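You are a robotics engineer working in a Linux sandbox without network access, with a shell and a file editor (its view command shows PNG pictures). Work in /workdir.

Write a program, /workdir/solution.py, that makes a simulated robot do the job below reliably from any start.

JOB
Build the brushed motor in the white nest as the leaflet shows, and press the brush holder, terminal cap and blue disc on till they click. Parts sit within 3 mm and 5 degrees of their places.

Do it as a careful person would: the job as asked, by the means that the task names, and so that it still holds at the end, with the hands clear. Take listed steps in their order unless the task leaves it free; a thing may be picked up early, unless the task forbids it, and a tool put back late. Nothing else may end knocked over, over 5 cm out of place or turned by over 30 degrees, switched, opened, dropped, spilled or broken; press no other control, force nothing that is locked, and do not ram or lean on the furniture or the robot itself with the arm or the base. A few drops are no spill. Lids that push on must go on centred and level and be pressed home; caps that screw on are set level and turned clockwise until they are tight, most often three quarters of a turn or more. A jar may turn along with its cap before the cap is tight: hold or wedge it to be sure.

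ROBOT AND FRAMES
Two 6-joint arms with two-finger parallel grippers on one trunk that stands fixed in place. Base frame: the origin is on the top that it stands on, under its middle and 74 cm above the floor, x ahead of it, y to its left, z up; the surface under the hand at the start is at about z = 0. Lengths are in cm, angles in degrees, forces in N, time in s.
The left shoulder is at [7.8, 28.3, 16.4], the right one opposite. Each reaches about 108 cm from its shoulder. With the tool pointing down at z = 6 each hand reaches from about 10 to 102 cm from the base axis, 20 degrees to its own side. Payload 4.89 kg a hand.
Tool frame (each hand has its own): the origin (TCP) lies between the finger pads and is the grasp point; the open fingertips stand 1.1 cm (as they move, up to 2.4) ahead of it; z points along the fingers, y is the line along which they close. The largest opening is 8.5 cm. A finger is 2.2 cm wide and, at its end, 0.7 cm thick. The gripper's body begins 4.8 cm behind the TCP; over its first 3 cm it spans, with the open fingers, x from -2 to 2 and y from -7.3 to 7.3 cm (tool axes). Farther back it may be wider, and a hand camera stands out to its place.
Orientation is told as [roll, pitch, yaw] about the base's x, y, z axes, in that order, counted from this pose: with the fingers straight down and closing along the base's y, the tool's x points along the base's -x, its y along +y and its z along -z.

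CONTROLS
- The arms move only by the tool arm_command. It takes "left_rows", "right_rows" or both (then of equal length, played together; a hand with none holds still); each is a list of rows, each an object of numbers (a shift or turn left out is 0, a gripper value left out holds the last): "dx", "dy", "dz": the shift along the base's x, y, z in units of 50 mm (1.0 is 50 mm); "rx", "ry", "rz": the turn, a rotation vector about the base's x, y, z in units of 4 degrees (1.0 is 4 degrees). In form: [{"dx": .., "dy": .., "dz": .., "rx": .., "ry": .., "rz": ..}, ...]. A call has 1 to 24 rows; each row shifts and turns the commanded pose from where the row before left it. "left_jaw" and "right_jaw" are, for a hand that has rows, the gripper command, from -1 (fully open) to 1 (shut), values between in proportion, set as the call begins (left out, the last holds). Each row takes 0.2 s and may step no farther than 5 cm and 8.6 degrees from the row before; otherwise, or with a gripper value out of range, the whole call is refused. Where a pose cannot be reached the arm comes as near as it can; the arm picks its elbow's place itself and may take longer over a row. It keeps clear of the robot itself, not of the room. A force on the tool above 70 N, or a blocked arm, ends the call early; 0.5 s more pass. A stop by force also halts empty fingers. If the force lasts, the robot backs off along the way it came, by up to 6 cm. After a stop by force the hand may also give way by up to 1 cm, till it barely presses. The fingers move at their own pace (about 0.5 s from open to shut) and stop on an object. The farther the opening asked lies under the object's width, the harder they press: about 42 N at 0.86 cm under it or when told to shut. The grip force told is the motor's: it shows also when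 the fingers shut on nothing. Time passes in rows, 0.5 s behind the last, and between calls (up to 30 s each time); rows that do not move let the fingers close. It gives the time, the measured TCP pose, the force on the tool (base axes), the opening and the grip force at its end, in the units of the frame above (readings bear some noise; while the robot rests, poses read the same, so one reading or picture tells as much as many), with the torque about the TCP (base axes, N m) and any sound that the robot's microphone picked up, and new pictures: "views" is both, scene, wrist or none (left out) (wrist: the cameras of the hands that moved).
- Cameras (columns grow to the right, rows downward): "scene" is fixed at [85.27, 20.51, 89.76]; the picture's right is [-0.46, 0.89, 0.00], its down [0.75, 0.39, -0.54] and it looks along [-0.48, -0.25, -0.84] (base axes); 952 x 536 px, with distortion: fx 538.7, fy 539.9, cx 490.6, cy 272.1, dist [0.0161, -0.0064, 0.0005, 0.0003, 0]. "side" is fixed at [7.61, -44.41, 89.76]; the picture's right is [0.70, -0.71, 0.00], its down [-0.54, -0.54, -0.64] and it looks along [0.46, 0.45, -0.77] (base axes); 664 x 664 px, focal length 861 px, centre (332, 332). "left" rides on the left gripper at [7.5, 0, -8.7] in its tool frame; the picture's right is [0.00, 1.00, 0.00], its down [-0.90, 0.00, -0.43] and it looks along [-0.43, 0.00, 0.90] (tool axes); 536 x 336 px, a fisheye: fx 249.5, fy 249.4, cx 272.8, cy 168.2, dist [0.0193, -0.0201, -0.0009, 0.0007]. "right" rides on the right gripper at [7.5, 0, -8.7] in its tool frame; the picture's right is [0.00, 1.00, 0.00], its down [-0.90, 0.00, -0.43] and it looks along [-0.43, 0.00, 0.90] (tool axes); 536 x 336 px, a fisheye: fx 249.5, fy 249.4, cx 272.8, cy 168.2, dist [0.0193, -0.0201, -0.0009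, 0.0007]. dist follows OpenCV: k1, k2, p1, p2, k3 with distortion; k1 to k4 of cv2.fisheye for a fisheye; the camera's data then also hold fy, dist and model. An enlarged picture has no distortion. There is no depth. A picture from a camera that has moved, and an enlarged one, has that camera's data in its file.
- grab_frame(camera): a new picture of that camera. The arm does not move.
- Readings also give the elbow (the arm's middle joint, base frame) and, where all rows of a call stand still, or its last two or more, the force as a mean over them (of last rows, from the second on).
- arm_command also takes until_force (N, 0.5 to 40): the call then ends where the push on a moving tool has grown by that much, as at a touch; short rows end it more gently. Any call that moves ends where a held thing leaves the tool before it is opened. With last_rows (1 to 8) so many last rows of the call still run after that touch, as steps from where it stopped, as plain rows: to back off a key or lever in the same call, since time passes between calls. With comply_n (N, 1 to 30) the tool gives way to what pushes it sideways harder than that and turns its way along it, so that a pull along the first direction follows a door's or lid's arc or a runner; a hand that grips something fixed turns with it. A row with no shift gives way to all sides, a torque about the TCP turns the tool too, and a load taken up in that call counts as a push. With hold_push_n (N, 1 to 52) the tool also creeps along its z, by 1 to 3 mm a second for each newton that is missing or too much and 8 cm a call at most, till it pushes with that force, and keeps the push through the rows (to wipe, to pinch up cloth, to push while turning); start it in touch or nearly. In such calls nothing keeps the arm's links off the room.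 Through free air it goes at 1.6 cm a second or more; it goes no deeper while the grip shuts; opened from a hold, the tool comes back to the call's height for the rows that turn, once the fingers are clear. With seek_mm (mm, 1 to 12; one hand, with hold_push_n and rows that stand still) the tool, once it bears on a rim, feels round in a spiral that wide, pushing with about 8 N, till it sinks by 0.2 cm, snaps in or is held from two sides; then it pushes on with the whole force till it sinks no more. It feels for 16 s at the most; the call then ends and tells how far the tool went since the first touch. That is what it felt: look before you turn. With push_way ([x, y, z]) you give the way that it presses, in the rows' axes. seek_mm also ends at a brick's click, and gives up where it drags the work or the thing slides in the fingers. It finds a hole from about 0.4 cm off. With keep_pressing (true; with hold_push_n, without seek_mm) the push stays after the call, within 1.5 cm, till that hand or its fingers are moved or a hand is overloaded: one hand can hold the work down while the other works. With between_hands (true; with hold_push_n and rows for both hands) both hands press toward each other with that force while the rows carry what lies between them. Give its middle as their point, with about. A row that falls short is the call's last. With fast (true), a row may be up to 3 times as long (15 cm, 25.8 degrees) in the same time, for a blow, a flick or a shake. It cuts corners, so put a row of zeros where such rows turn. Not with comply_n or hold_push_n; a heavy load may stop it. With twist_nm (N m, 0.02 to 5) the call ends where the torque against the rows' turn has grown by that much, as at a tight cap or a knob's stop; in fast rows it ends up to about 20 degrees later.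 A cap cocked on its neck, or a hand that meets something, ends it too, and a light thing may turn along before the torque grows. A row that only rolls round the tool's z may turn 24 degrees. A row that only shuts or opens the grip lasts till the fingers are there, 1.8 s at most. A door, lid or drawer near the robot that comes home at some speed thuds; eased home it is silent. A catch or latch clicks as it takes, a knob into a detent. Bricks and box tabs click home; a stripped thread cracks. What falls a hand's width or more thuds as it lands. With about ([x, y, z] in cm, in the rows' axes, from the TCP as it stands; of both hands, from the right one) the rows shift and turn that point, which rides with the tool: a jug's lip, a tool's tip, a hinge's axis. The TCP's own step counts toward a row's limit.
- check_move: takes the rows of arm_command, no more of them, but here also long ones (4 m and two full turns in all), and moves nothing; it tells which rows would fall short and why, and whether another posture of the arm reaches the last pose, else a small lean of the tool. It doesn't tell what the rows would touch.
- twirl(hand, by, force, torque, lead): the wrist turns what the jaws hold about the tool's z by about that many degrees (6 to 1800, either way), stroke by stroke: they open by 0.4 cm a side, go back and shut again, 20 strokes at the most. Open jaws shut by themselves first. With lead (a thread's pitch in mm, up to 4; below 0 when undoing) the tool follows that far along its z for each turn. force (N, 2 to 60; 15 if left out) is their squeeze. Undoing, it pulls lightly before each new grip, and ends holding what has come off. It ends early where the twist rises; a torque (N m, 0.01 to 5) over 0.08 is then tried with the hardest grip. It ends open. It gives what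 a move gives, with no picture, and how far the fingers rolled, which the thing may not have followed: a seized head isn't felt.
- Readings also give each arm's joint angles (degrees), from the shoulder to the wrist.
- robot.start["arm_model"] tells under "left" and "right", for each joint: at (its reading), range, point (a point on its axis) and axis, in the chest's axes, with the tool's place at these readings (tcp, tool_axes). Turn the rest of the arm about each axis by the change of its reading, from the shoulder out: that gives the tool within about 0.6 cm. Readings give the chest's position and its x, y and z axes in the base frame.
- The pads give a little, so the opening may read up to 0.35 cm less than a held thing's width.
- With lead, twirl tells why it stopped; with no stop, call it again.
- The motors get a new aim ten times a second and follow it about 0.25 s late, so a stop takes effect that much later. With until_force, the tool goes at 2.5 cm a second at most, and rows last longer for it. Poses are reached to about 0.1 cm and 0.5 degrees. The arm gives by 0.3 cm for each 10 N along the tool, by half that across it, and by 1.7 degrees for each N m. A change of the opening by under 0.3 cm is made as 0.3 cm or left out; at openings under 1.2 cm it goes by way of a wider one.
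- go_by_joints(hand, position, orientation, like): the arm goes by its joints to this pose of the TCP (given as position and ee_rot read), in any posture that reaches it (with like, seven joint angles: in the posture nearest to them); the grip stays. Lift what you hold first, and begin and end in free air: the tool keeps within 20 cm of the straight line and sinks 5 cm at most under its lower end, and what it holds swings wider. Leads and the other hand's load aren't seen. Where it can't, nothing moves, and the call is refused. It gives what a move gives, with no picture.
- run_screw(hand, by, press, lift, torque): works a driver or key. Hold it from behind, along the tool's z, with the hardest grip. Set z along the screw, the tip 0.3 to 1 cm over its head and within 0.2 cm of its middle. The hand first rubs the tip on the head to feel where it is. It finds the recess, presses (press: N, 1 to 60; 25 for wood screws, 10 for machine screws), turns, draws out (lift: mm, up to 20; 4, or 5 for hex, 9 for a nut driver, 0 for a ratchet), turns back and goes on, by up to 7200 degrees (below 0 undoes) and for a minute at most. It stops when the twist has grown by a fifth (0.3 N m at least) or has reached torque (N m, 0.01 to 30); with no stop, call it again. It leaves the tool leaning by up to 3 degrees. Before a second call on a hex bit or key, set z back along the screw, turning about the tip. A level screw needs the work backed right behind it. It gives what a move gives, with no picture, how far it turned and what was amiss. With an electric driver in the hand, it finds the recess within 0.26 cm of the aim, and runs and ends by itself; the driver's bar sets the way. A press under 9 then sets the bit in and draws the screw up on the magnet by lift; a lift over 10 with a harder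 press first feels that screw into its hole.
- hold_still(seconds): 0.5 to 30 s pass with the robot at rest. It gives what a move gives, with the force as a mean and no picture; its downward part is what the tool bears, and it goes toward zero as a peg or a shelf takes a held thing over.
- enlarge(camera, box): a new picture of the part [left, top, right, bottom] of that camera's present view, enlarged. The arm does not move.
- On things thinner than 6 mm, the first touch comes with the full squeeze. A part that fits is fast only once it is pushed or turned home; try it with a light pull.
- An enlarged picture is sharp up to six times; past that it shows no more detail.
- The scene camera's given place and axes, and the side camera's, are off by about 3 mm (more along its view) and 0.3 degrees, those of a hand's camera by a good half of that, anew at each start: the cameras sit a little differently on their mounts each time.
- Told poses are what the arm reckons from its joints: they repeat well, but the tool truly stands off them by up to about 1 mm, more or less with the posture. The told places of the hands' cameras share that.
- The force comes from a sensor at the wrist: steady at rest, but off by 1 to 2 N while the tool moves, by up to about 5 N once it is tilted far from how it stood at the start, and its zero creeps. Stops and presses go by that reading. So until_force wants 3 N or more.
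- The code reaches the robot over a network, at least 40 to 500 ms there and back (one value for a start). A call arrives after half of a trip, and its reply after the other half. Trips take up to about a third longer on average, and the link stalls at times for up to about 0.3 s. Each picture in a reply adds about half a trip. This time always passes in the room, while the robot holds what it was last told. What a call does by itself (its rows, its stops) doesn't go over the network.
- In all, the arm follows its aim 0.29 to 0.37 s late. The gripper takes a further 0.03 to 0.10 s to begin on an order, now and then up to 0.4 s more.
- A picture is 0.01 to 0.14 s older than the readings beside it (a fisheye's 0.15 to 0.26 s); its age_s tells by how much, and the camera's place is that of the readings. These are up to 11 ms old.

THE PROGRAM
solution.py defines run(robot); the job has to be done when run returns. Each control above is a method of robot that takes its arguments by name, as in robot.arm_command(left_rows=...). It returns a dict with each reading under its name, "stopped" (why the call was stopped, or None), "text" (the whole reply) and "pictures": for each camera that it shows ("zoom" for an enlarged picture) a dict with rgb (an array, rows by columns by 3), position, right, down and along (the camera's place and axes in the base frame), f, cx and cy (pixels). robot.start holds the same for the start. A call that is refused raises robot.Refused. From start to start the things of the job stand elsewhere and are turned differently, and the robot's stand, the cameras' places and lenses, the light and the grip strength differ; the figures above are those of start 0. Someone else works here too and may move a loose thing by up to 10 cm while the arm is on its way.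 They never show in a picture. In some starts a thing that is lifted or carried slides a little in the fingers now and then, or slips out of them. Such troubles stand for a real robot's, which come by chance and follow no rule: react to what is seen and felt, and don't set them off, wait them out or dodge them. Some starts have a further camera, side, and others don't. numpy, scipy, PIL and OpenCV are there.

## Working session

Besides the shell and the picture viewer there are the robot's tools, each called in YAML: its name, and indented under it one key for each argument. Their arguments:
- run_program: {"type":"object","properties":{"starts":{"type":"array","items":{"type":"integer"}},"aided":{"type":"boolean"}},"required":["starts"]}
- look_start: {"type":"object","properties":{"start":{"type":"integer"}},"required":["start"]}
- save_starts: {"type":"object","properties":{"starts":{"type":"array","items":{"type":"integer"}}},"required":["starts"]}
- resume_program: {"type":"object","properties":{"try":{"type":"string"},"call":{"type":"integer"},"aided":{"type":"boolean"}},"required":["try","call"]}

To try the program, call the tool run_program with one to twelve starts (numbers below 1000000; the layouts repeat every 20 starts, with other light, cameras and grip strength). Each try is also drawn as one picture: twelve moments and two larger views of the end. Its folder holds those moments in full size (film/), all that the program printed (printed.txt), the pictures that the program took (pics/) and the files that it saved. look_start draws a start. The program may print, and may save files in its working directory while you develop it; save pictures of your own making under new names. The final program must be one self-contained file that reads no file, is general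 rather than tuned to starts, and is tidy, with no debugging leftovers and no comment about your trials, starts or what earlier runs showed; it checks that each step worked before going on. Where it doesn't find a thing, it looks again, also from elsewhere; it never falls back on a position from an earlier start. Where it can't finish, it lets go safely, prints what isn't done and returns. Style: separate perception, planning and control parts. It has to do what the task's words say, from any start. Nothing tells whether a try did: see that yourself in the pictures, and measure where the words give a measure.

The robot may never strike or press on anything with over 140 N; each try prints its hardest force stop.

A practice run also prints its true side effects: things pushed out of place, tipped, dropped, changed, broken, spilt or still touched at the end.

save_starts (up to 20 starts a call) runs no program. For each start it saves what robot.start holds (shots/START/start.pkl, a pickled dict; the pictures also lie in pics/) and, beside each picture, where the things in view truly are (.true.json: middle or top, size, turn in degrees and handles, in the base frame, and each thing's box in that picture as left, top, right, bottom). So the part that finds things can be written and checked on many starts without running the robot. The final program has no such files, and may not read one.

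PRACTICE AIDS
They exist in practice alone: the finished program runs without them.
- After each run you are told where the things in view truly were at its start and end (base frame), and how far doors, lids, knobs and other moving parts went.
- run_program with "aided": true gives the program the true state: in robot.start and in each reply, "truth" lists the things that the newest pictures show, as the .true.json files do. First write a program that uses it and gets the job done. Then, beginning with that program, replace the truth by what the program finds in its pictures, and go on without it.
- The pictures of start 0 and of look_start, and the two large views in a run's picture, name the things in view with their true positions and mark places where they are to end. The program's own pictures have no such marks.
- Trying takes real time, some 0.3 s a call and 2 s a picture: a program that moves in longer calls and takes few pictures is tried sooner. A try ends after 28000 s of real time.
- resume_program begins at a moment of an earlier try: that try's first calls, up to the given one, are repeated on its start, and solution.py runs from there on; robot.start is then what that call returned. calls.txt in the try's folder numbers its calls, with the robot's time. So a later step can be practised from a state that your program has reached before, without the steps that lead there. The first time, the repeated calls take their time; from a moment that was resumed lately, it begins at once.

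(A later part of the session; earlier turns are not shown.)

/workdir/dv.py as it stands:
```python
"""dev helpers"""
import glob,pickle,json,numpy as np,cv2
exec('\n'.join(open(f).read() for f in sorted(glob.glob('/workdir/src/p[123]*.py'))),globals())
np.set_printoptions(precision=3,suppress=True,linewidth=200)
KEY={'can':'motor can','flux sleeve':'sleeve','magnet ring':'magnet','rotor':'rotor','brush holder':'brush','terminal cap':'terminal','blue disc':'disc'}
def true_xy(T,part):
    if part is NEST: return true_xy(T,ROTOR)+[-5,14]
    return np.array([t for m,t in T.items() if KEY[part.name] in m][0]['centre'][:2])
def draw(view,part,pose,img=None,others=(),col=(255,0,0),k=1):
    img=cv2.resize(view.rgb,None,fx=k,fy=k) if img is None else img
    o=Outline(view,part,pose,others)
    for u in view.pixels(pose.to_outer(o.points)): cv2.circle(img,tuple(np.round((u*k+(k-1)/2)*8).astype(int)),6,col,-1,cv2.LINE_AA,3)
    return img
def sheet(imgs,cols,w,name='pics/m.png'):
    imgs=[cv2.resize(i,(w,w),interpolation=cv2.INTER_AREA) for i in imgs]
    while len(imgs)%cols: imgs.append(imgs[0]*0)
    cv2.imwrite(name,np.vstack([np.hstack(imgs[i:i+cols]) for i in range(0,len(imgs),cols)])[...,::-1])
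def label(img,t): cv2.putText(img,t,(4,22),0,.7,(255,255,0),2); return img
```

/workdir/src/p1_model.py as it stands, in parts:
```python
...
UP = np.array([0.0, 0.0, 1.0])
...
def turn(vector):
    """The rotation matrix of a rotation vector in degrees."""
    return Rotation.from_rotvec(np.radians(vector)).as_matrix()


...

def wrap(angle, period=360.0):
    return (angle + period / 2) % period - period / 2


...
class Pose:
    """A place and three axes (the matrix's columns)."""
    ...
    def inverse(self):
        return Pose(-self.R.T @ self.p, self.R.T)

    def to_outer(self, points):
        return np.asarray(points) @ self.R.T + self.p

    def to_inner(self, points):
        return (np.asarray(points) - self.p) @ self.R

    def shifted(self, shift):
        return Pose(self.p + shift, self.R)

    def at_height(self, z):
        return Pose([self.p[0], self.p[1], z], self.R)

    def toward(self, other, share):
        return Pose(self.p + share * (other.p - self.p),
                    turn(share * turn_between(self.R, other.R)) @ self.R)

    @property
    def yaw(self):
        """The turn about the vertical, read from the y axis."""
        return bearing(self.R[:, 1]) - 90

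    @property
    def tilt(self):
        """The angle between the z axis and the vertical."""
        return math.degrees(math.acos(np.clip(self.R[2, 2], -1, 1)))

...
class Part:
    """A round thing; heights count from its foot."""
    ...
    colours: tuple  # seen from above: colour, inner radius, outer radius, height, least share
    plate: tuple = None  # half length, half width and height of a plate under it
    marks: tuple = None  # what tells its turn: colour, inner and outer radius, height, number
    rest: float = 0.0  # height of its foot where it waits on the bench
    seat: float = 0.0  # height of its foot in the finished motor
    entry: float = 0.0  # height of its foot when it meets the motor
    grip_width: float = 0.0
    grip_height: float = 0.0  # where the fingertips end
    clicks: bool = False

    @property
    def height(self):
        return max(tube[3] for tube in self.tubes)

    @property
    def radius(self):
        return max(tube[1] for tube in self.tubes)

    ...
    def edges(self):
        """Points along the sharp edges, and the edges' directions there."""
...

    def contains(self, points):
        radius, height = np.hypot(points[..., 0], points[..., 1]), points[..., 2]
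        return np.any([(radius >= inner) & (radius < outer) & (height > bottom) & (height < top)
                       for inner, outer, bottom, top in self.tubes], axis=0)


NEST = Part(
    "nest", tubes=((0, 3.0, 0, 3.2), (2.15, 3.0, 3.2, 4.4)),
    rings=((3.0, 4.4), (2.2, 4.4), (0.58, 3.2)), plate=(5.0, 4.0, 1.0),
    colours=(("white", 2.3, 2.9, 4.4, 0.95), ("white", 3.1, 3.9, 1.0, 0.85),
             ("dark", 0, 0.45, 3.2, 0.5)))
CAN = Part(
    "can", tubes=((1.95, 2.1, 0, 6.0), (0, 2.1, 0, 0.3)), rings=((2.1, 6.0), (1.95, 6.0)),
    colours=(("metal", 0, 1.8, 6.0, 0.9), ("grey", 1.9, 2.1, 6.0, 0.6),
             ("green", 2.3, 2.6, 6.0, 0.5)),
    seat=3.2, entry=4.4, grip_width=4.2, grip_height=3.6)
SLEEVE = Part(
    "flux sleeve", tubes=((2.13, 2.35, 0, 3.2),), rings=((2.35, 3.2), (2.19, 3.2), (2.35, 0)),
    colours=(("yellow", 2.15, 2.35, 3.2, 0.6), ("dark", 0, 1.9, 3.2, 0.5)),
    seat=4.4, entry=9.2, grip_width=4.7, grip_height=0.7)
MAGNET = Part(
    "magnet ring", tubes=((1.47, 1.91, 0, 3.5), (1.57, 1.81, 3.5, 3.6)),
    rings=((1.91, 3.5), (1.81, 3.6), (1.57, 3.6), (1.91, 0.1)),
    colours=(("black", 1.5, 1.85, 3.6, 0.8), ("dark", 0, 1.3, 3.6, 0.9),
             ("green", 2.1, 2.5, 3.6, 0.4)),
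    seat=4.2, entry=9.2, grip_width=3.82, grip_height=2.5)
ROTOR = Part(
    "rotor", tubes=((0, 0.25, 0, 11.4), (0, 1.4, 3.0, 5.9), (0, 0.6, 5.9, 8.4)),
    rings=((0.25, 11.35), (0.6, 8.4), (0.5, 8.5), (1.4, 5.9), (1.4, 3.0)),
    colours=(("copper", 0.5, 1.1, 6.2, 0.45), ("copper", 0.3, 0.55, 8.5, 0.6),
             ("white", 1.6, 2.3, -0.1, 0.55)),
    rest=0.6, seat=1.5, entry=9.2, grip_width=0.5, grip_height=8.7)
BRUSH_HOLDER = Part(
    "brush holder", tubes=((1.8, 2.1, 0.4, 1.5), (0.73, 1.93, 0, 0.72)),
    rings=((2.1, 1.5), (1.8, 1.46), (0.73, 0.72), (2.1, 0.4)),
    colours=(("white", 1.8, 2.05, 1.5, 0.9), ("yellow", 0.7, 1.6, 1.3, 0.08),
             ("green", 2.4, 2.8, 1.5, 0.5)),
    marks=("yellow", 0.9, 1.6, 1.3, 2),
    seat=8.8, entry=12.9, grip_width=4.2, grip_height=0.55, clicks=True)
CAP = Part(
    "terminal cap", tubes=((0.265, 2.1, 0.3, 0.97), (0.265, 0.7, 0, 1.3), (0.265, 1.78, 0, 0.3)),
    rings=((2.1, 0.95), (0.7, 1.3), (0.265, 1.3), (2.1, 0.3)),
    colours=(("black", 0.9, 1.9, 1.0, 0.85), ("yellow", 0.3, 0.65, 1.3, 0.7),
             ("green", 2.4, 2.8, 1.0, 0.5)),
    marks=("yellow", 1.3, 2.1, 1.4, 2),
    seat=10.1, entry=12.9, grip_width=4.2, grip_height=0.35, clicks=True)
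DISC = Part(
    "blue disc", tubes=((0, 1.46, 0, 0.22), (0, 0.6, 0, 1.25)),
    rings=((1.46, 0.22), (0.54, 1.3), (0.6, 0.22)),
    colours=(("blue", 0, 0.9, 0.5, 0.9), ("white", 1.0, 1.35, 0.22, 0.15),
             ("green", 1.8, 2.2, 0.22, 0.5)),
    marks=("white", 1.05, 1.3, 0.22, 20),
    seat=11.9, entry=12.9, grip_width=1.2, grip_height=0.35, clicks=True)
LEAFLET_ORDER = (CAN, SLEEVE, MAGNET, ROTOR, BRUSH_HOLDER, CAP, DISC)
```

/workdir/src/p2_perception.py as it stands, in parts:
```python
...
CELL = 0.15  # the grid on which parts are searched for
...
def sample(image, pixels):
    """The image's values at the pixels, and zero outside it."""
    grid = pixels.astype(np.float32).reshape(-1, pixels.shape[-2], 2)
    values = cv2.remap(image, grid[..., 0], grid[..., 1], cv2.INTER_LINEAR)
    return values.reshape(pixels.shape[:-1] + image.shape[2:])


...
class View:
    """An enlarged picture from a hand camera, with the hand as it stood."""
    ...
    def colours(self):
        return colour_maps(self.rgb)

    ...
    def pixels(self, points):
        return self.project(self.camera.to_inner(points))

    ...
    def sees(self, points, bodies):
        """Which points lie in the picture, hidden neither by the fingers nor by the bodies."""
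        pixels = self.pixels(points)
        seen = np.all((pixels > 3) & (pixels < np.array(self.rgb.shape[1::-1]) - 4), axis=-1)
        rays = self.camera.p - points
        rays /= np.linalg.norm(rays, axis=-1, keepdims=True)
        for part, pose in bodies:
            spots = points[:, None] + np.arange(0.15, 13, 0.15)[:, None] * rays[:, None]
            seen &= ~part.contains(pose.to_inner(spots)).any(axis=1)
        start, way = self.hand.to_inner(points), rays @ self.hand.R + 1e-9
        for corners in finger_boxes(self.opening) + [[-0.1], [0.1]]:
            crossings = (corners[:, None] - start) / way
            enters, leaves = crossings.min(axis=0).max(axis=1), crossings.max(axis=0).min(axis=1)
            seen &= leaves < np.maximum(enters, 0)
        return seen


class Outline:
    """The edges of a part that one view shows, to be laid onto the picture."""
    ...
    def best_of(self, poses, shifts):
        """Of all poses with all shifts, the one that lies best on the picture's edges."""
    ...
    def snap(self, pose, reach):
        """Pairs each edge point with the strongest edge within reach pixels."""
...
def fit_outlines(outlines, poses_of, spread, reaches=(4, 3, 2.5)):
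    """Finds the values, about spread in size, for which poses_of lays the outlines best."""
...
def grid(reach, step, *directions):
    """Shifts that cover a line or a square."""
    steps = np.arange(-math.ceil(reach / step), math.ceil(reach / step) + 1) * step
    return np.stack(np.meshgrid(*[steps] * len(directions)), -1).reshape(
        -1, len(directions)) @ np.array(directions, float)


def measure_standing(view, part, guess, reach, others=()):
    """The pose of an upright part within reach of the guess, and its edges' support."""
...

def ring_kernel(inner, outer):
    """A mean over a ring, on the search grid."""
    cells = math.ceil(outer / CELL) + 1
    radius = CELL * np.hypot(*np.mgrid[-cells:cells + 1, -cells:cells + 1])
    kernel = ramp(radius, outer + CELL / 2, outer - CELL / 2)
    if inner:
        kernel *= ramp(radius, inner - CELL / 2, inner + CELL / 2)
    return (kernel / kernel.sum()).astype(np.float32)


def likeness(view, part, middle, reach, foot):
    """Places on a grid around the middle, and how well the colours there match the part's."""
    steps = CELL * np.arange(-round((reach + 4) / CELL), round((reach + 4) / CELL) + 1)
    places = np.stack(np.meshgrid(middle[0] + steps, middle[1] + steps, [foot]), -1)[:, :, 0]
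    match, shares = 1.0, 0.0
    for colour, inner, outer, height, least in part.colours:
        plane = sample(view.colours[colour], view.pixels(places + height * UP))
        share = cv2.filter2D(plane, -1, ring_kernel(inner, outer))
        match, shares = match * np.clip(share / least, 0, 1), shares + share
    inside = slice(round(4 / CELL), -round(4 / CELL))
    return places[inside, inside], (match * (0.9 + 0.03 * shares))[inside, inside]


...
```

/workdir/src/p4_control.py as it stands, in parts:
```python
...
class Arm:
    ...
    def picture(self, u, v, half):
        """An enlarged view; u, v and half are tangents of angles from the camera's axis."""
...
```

View /workdir/pics/m.png

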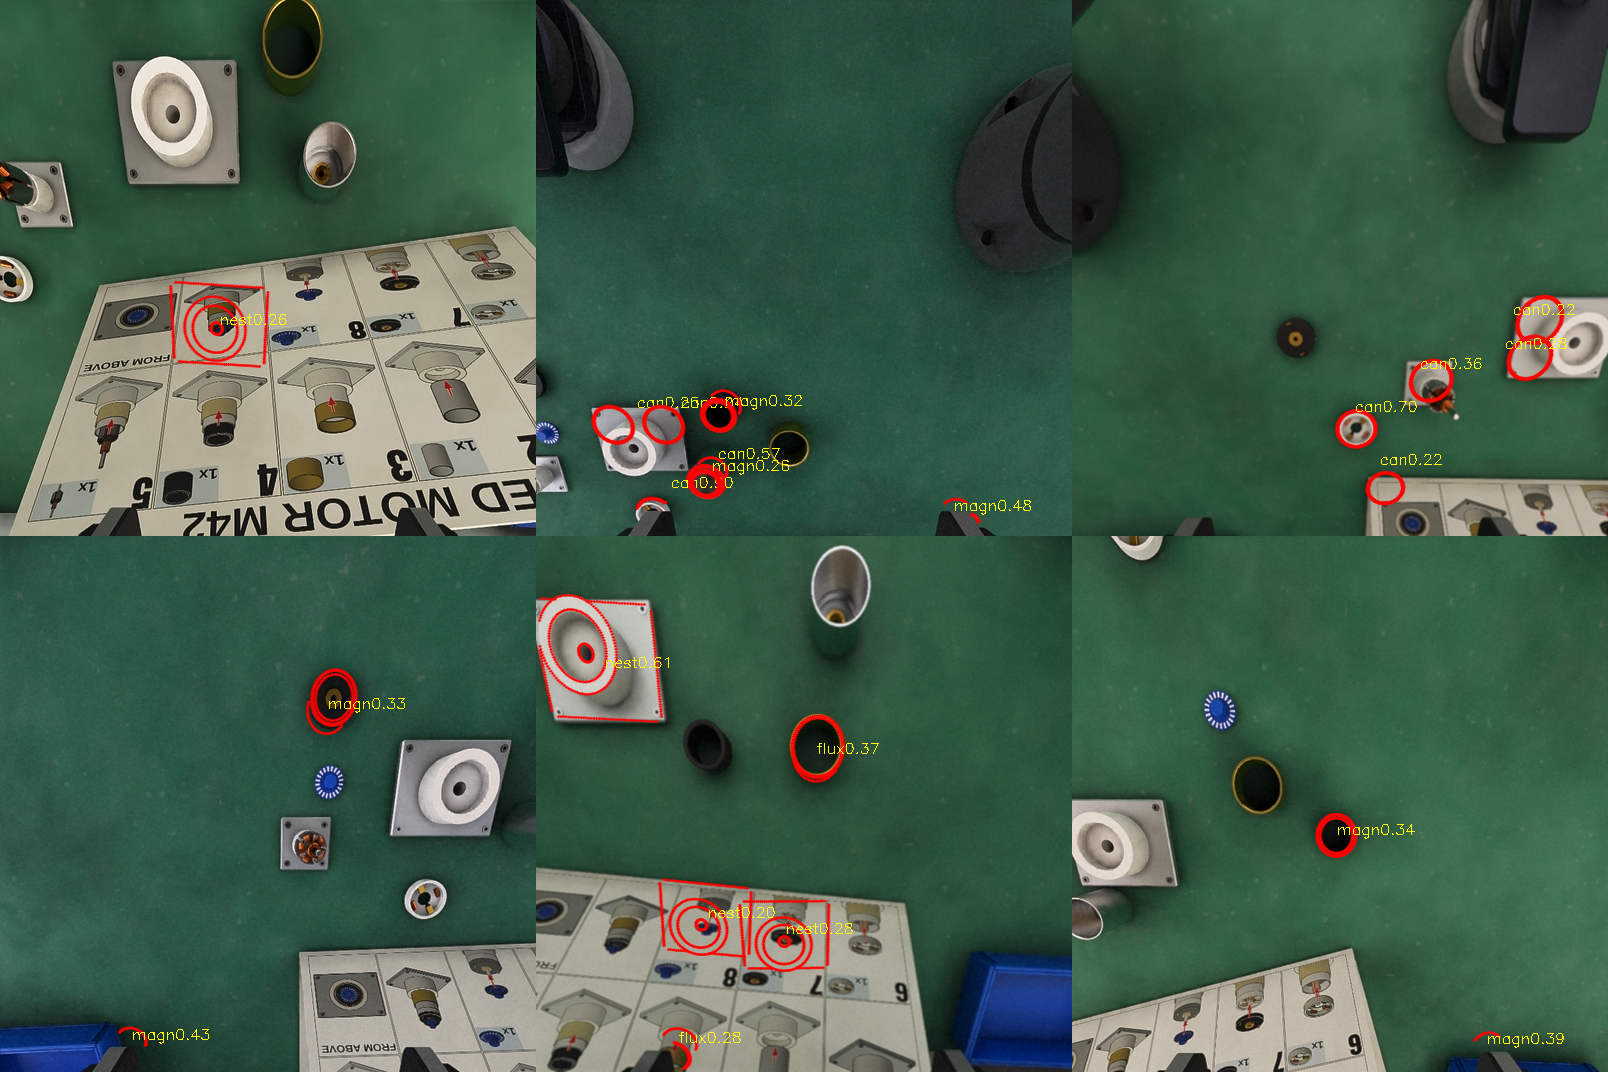

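```bash
cd /workdir && python3 - <<'E'
import re
s=open('src/p1_model.py').read()
s=s.replace('''("white", 3.1, 3.9, 1.0, 0.85),
             ("dark", 0, 0.45, 3.2, 0.5)))''','''("grey", 3.1, 3.9, 1.0, 0.85),
             ("dark", 0, 0.45, 3.2, 0.5), ("green", 6.5, 7.5, 1.0, 0.4)))
STAND = Part("rotor stand", tubes=((0, 1.4, 0, 3.1), (0, 3.5, 0, 0.5)), rings=(), colours=())''')
s=s.replace('("green", 2.3, 2.6, 6.0, 0.5)','("green", 2.3, 2.6, 6.0, 0.8)')
s=s.replace('("white", 1.6, 2.3, -0.1, 0.55)','("grey", 1.6, 2.3, -0.1, 0.55)')
s=s.replace('''    clicks: bool = False
''','''    press_opening: float = 0.0  # with which the fingertips bear on its top
    clicks: bool = False
''')
s=s.replace('grip_width=4.2, grip_height=3.6)','grip_width=4.2, grip_height=3.6, press_opening=3.2)')
s=s.replace('grip_width=4.7, grip_height=0.7)','grip_width=4.7, grip_height=0.7, press_opening=4.45)')
s=s.replace('grip_width=3.82, grip_height=2.5)','grip_width=3.82, grip_height=2.5, press_opening=1.5)')
s=s.replace('grip_height=0.55, clicks','grip_height=0.55, press_opening=3.0, clicks')
s=s.replace('grip_width=4.2, grip_height=0.35, clicks','grip_width=4.2, grip_height=0.42, press_opening=1.8, clicks')
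s=s.replace('grip_width=1.2, grip_height=0.35, clicks','grip_width=1.2, grip_height=0.4, clicks')
s=s.replace('''    def contains(self, points):
''','''    def distance(self, points):
        """How far points are from the part, its hollows filled; below zero inside."""
        radius, height = np.hypot(points[..., 0], points[..., 1]), points[..., 2]
        gaps = [np.maximum(radius - outer, height - top) for _, outer, _, top in self.tubes]
        if self.plate:
            gaps.append((abs(points) - self.plate).max(axis=-1))
        return np.min(gaps, axis=0)

    def contains(self, points):
''')
s=s.replace('''    @property
    def yaw(self):''','''    def turned(self, vector):
        return Pose(self.p, turn(vector) @ self.R)

    @property
    def yaw(self):''')
s=s.replace('''def wrap(angle''','''def unit(vector):
    return vector / np.linalg.norm(vector, axis=-1, keepdims=True)


def apart(a, b):
    """The level distance between two poses."""
    return np.linalg.norm((a.p - b.p)[:2])


def wrap(angle''')
open('src/p1_model.py','w').write(s)

s=open('src/p2_perception.py').read()
s=s.replace('''        rays = self.camera.p - points
        rays /= np.linalg.norm(rays, axis=-1, keepdims=True)
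''','''        rays = unit(self.camera.p - points)
''')
i=s.index('def ring_kernel')
s=s[:i]+'''def measure_held(view, part, held, others=()):
    """The pose of a part in the tool's frame, from near held, and its edges' support."""
    pivot = view.hand @ held @ Pose(part.rings[0][1] * UP)
    closing, ray = view.hand.R[:, 1], unit(pivot.p - view.camera.p)
    foot = Pose(-part.rings[0][1] * UP)
    outline = Outline(view, part, pivot @ foot, others)
    shifts = grid(1.2, 0.03, unit(np.cross(ray, closing)))[:, None] + grid(1.2, 0.2, ray)
    start = outline.best_of([pivot.turned(pitch * closing) @ foot for pitch in range(-20, 21, 2)],
                            shifts.reshape(-1, 3))
    outline, pivot = Outline(view, part, start, others), start @ foot.inverse()
    if len(outline.points) < 20:
        return held, 0.0

    def pose_of(values):
        return pivot.shifted(view.hand.R @ values[:3]).turned(view.hand.R @ values[3:]) @ foot

    values, support = fit_outlines([outline], lambda v: [view.camera.inverse() @ pose_of(v)],
                                   np.array([0.5, 0.2, 0.5, 0.05, 3.0, 1e-3]))
    return view.hand.inverse() @ pose_of(values), support


def measure_height(view, part, seat, others):
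    """The pose of a part that sits on the motor's axis, and its edges' support."""
    outline = Outline(view, part, seat, others)
    if len(outline.points) < 20:
        return seat, 0.0
    start = outline.best_of([seat], np.arange(-0.6, 3.0, 0.05)[:, None] * UP)
    outline = Outline(view, part, start, others)
    if len(outline.points) < 20:
        return seat, 0.0
    values, support = fit_outlines([outline], lambda v: [view.camera.inverse() @ start.shifted(v)],
                                   np.array([0.01, 0.01, 0.5]))
    return start.shifted(values), support


def measure_turn(view, part, pose):
    """The pose with its x axis turned onto one of the part's marks."""
    colour, inner, outer, height, number = part.marks
    angles = np.arange(0, 360, 0.5)
    points = np.linspace(inner, outer, 12)[:, None, None] * np.array([*map(heading, angles)])
    amount = sample(view.colours[colour], view.pixels(pose.to_outer(points + height * UP))).mean(0)
    period = 360 / number
    rough = np.angle(amount @ np.exp(2j * np.pi * angles / period), deg=True) / number
    # Each mark counts the same, so that the sides that the camera sees of them cancel.
    offsets = wrap(angles - rough, period)
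    marks = np.round((angles - rough) / period).astype(int) % number
    amount = amount * (abs(offsets) < 30)
    weights, moments = np.bincount(marks, amount), np.bincount(marks, amount * offsets)
    seen = weights > 0.1 * weights.max()
    if seen.sum() < 2:
        return None
    return pose @ Pose([0, 0, 0], turn((rough + np.mean(moments[seen] / weights[seen])) * UP))


def calibrate(views, nest, built):
    """How a camera sits on its mount and where the nest stands, from views all round it."""
    outlines = []
    for view in views:
        pose, support = measure_standing(view, NEST, nest, 1.0, motor_bodies(nest, built))
        if support > 0.35:
            outlines.append(Outline(view, NEST, pose, motor_bodies(pose, built)))
            outlines[-1].snap(view.camera.inverse() @ pose, 6)
    if len(outlines) < 3:
        return None

    def unknowns(values):
        return (Pose(values[:3], turn(values[3:6])),
                nest.shifted([values[6], values[7], 0]).turned(values[8:]))

    def poses_of(values):
        error, pose = unknowns(values)
        return [(outline.view.told_camera @ error).inverse() @ pose for outline in outlines]

    spread = np.array([0.2, 0.2, 0.2, 0.2, 0.2, 0.2, 1.0, 1.0, 0.03, 0.03, 3.0])
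    values, support = fit_outlines(outlines, poses_of, spread, reaches=(0, 4, 3))
    return unknowns(values) if support > 0.5 else None


def motor_bodies(nest, built):
    return [(part, nest @ Pose(part.seat * UP)) for part in built]


'''+s[i:]
i=s.index('def likeness')
s=s[:i]+'''def likeness(view, part, middle, reach):
    """Places on a grid around the middle, and how well the colours there match the part's."""
    rim = math.ceil(max(colour[2] for colour in part.colours) / CELL) + 1
    steps = CELL * np.arange(-round(reach / CELL) - rim, round(reach / CELL) + rim + 1)
    places = np.stack(np.meshgrid(middle[0] + steps, middle[1] + steps, [middle[2]]), -1)[:, :, 0]
    match, shares = 1.0, 0.0
    for colour, inner, outer, height, least in part.colours:
        plane = sample(view.colours[colour], view.pixels(places + height * UP))
        share = cv2.filter2D(plane, -1, ring_kernel(inner, outer))
        match, shares = match * np.clip(share / least, 0, 1), shares + share / len(part.colours)
    return places[rim:-rim, rim:-rim], (match * (0.9 + 0.1 * shares))[rim:-rim, rim:-rim]


@dataclass
class Sighting:
    part: Part
    pose: Pose
    score: float
    camera: np.ndarray

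    def falls_on(self, part, pose):
        """Whether what was seen may just as well be a piece of the other part."""
        top = self.pose.p + self.part.colours[0][3] * UP
        ray = unit(self.camera - top)
        spots = top + np.arange(-top[2] / ray[2], 12, 0.3)[:, None] * ray
        return part.distance(pose.to_inner(spots)).min() < 0


def search(view, part):
    """The places in a wide view that look like the upright part."""
    places, match = likeness(view, part, view.camera.at_height(part.rest).p, 0.75 * view.camera.p[2])
    peaks = np.argwhere((match == ndimage.maximum_filter(match, 21)) & (match > 0.3))
    sightings = []
    for i, j in sorted(peaks, key=lambda peak: -match[tuple(peak)])[:8]:
        guess = Pose(places[i, j], turn([0, 0, 90]))
        if view.sees(guess.to_outer(part.edges[0]), ()).mean() > 0.9:
            pose, support = measure_standing(view, part, guess, 0.6)
            sightings.append(Sighting(part, pose, match[i, j] * support, view.camera.p))
    return sightings


class Scene:
    """What the pictures so far tell of the bench."""
    SEARCH_ORDER = (NEST, DISC, ROTOR, CAP, BRUSH_HOLDER, SLEEVE, MAGNET, CAN)  # plainest first
    CORNER, SIZE = np.array([-30.0, -80.0]), (140, 160)  # of the bench's map, in cells of 1 cm

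    def __init__(self):
        self.sightings, self.fixtures, self.built = [], {}, []
        self.bare = np.zeros(self.SIZE, bool)

    def take_in(self, view):
        cells = np.dstack([*(np.indices(self.SIZE) + self.CORNER[:, None, None]), np.zeros(self.SIZE)])
        self.bare |= sample(view.colours["green"], view.pixels(cells)) > 0.7
        for part in self.SEARCH_ORDER:
            if part in self.built or part in self.fixtures:
                continue
            fresh = search(view, part)
            for old in self.sightings:
                if (old.part is part and all(apart(old.pose, new.pose) > 1.5 for new in fresh)
                        and view.sees(old.pose.to_outer(1.5 * part.edges[0]), ()).all()):
                    old.score *= 0.3
            self.sightings += fresh

    def doubt(self, part, pose):
        """Notes that the part is not at that place."""
        for old in self.sightings:
            if old.part is part and apart(old.pose, pose) < 1.5:
                old.score *= 0.05

    def confirm(self, part, pose):
        """Notes a place that a close view has shown."""
        self.sightings = [old for old in self.sightings if old.part is not part]
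        self.sightings.append(Sighting(part, pose, 0.8, pose.p + 30 * UP))

    def places(self, least_score=0.15):
        """The likeliest pose of each thing; no two are given the same spot of a picture."""
        places = dict(self.fixtures)
        if NEST in places:
            places.update(motor_bodies(places[NEST], self.built))
        for part in self.SEARCH_ORDER:
            free = [seen for seen in self.sightings
                    if seen.part is part and part not in places and seen.score > least_score
                    and not any(seen.falls_on(*other) for other in places.items())]
            if free:
                places[part] = max(free, key=lambda seen: seen.score).pose
            if part is ROTOR and free:
                places.setdefault(STAND, places[ROTOR].at_height(0))
        return places
'''
open('src/p2_perception.py','w').write(s)
E
cat > t.py <<'E'
from dv import *
import time
for f in sorted(glob.glob('runs/009_*/survey.pkl')):
    d=pickle.load(open(f,'rb')); sc=Scene(); t0=time.time()
    for k,w in enumerate(d['views'][:4]):
        sc.take_in(View(w['shot'],Pose([0,0,0]),Pose(*w['hand']),w['opening']))
    P=sc.places(); out=[]
    for p in sc.SEARCH_ORDER:
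        c=true_xy(d['truth'],p); e=np.linalg.norm(P[p].p[:2]-c) if p in P else 99
        tr=max([s.score for s in sc.sightings if s.part is p and np.linalg.norm(s.pose.p[:2]-c)<1.2]+[0])
        fa=max([s.score for s in sc.sightings if s.part is p and np.linalg.norm(s.pose.p[:2]-c)>=1.2 and not any(s.falls_on(q,P[q]) for q in P if q is STAND or sc.SEARCH_ORDER.index(q)<sc.SEARCH_ORDER.index(p))]+[0])
        out.append(f'{p.name[:4]} {e:.1f} {tr:.2f}/{fa:.2f}')
    print(f[14:16],' | '.join(out),round(time.time()-t0,1))
E
python3 t.py
```

```text
20 nest 0.1 0.70/0.24 | blue 0.1 0.71/0.00 | roto 0.1 0.57/0.00 | term 0.0 0.88/0.04 | brus 0.0 0.65/0.14 | flux 0.1 0.36/0.05 | magn 0.0 0.52/0.23 | can 0.2 0.58/0.14 4.5
21 nest 0.2 0.77/0.27 | blue 0.2 0.72/0.00 | roto 0.2 0.66/0.00 | term 0.2 0.92/0.05 | brus 0.1 0.69/0.20 | flux 0.2 0.43/0.00 | magn 0.1 0.63/0.16 | can 0.1 0.60/0.17 5.4
22 nest 0.3 0.70/0.27 | blue 0.3 0.67/0.00 | roto 0.2 0.54/0.00 | term 0.4 1.00/0.17 | brus 0.3 0.77/0.28 | flux 0.3 0.40/0.00 | magn 0.3 0.65/0.16 | can 0.3 0.57/0.14 6.1
23 nest 0.2 0.71/0.25 | blue 0.2 0.67/0.00 | roto 0.3 0.38/0.14 | term 0.2 0.84/0.03 | brus 0.3 0.52/0.28 | flux 0.1 0.37/0.05 | magn 0.1 0.62/0.15 | can 0.1 0.39/0.16 3.8
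24 nest 0.2 0.65/0.27 | blue 0.2 0.51/0.00 | roto 0.1 0.32/0.00 | term 0.1 0.81/0.26 | brus 0.2 0.63/0.18 | flux 0.2 0.46/0.00 | magn 0.2 0.55/0.36 | can 0.3 0.61/0.16 4.1
25 nest 0.2 0.68/0.17 | blue 0.2 0.51/0.00 | roto 0.3 0.57/0.00 | term 0.2 0.91/0.24 | brus 0.2 0.65/0.22 | flux 0.3 0.40/0.11 | magn 0.3 0.62/0.18 | can 0.3 0.57/0.18 4.3
26 nest 0.2 0.71/0.21 | blue 0.3 0.77/0.00 | roto 0.1 0.47/0.00 | term 0.3 0.66/0.00 | brus 0.2 0.78/0.24 | flux 0.1 0.44/0.00 | magn 0.2 0.56/0.20 | can 0.2 0.31/0.18 3.5
27 nest 0.1 0.73/0.16 | blue 0.1 0.74/0.00 | roto 0.1 0.42/0.00 | term 0.3 0.84/0.02 | brus 0.2 0.68/0.14 | flux 0.1 0.39/0.00 | magn 0.1 0.39/0.24 | can 0.1 0.45/0.17 3.7
28 nest 0.1 0.76/0.20 | blue 0.1 0.82/0.00 | roto 0.4 0.58/0.00 | term 0.2 0.91/0.00 | brus 0.1 0.66/0.30 | flux 0.2 0.40/0.00 | magn 0.1 0.64/0.20 | can 0.1 0.50/0.22 5.6
29 nest 0.1 0.70/0.18 | blue 0.1 0.71/0.00 | roto 0.1 0.38/0.00 | term 0.1 0.87/0.28 | brus 0.0 0.60/0.16 | flux 0.1 0.37/0.00 | magn 0.1 0.65/0.18 | can 0.2 0.51/0.18 5.1
30 nest 0.2 0.66/0.28 | blue 0.2 0.61/0.00 | roto 0.3 0.59/0.12 | term 0.2 0.96/0.04 | brus 0.2 0.70/0.29 | flux 0.4 0.46/0.00 | magn 0.2 0.42/0.20 | can 0.5 0.39/0.22 4.8
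31 nest 0.1 0.70/0.29 | blue 0.2 0.62/0.00 | roto 0.1 0.49/0.00 | term 0.2 0.64/0.00 | brus 0.1 0.71/0.32 | flux 0.2 0.41/0.00 | magn 0.2 0.60/0.24 | can 0.2 0.58/0.16 3.9
```

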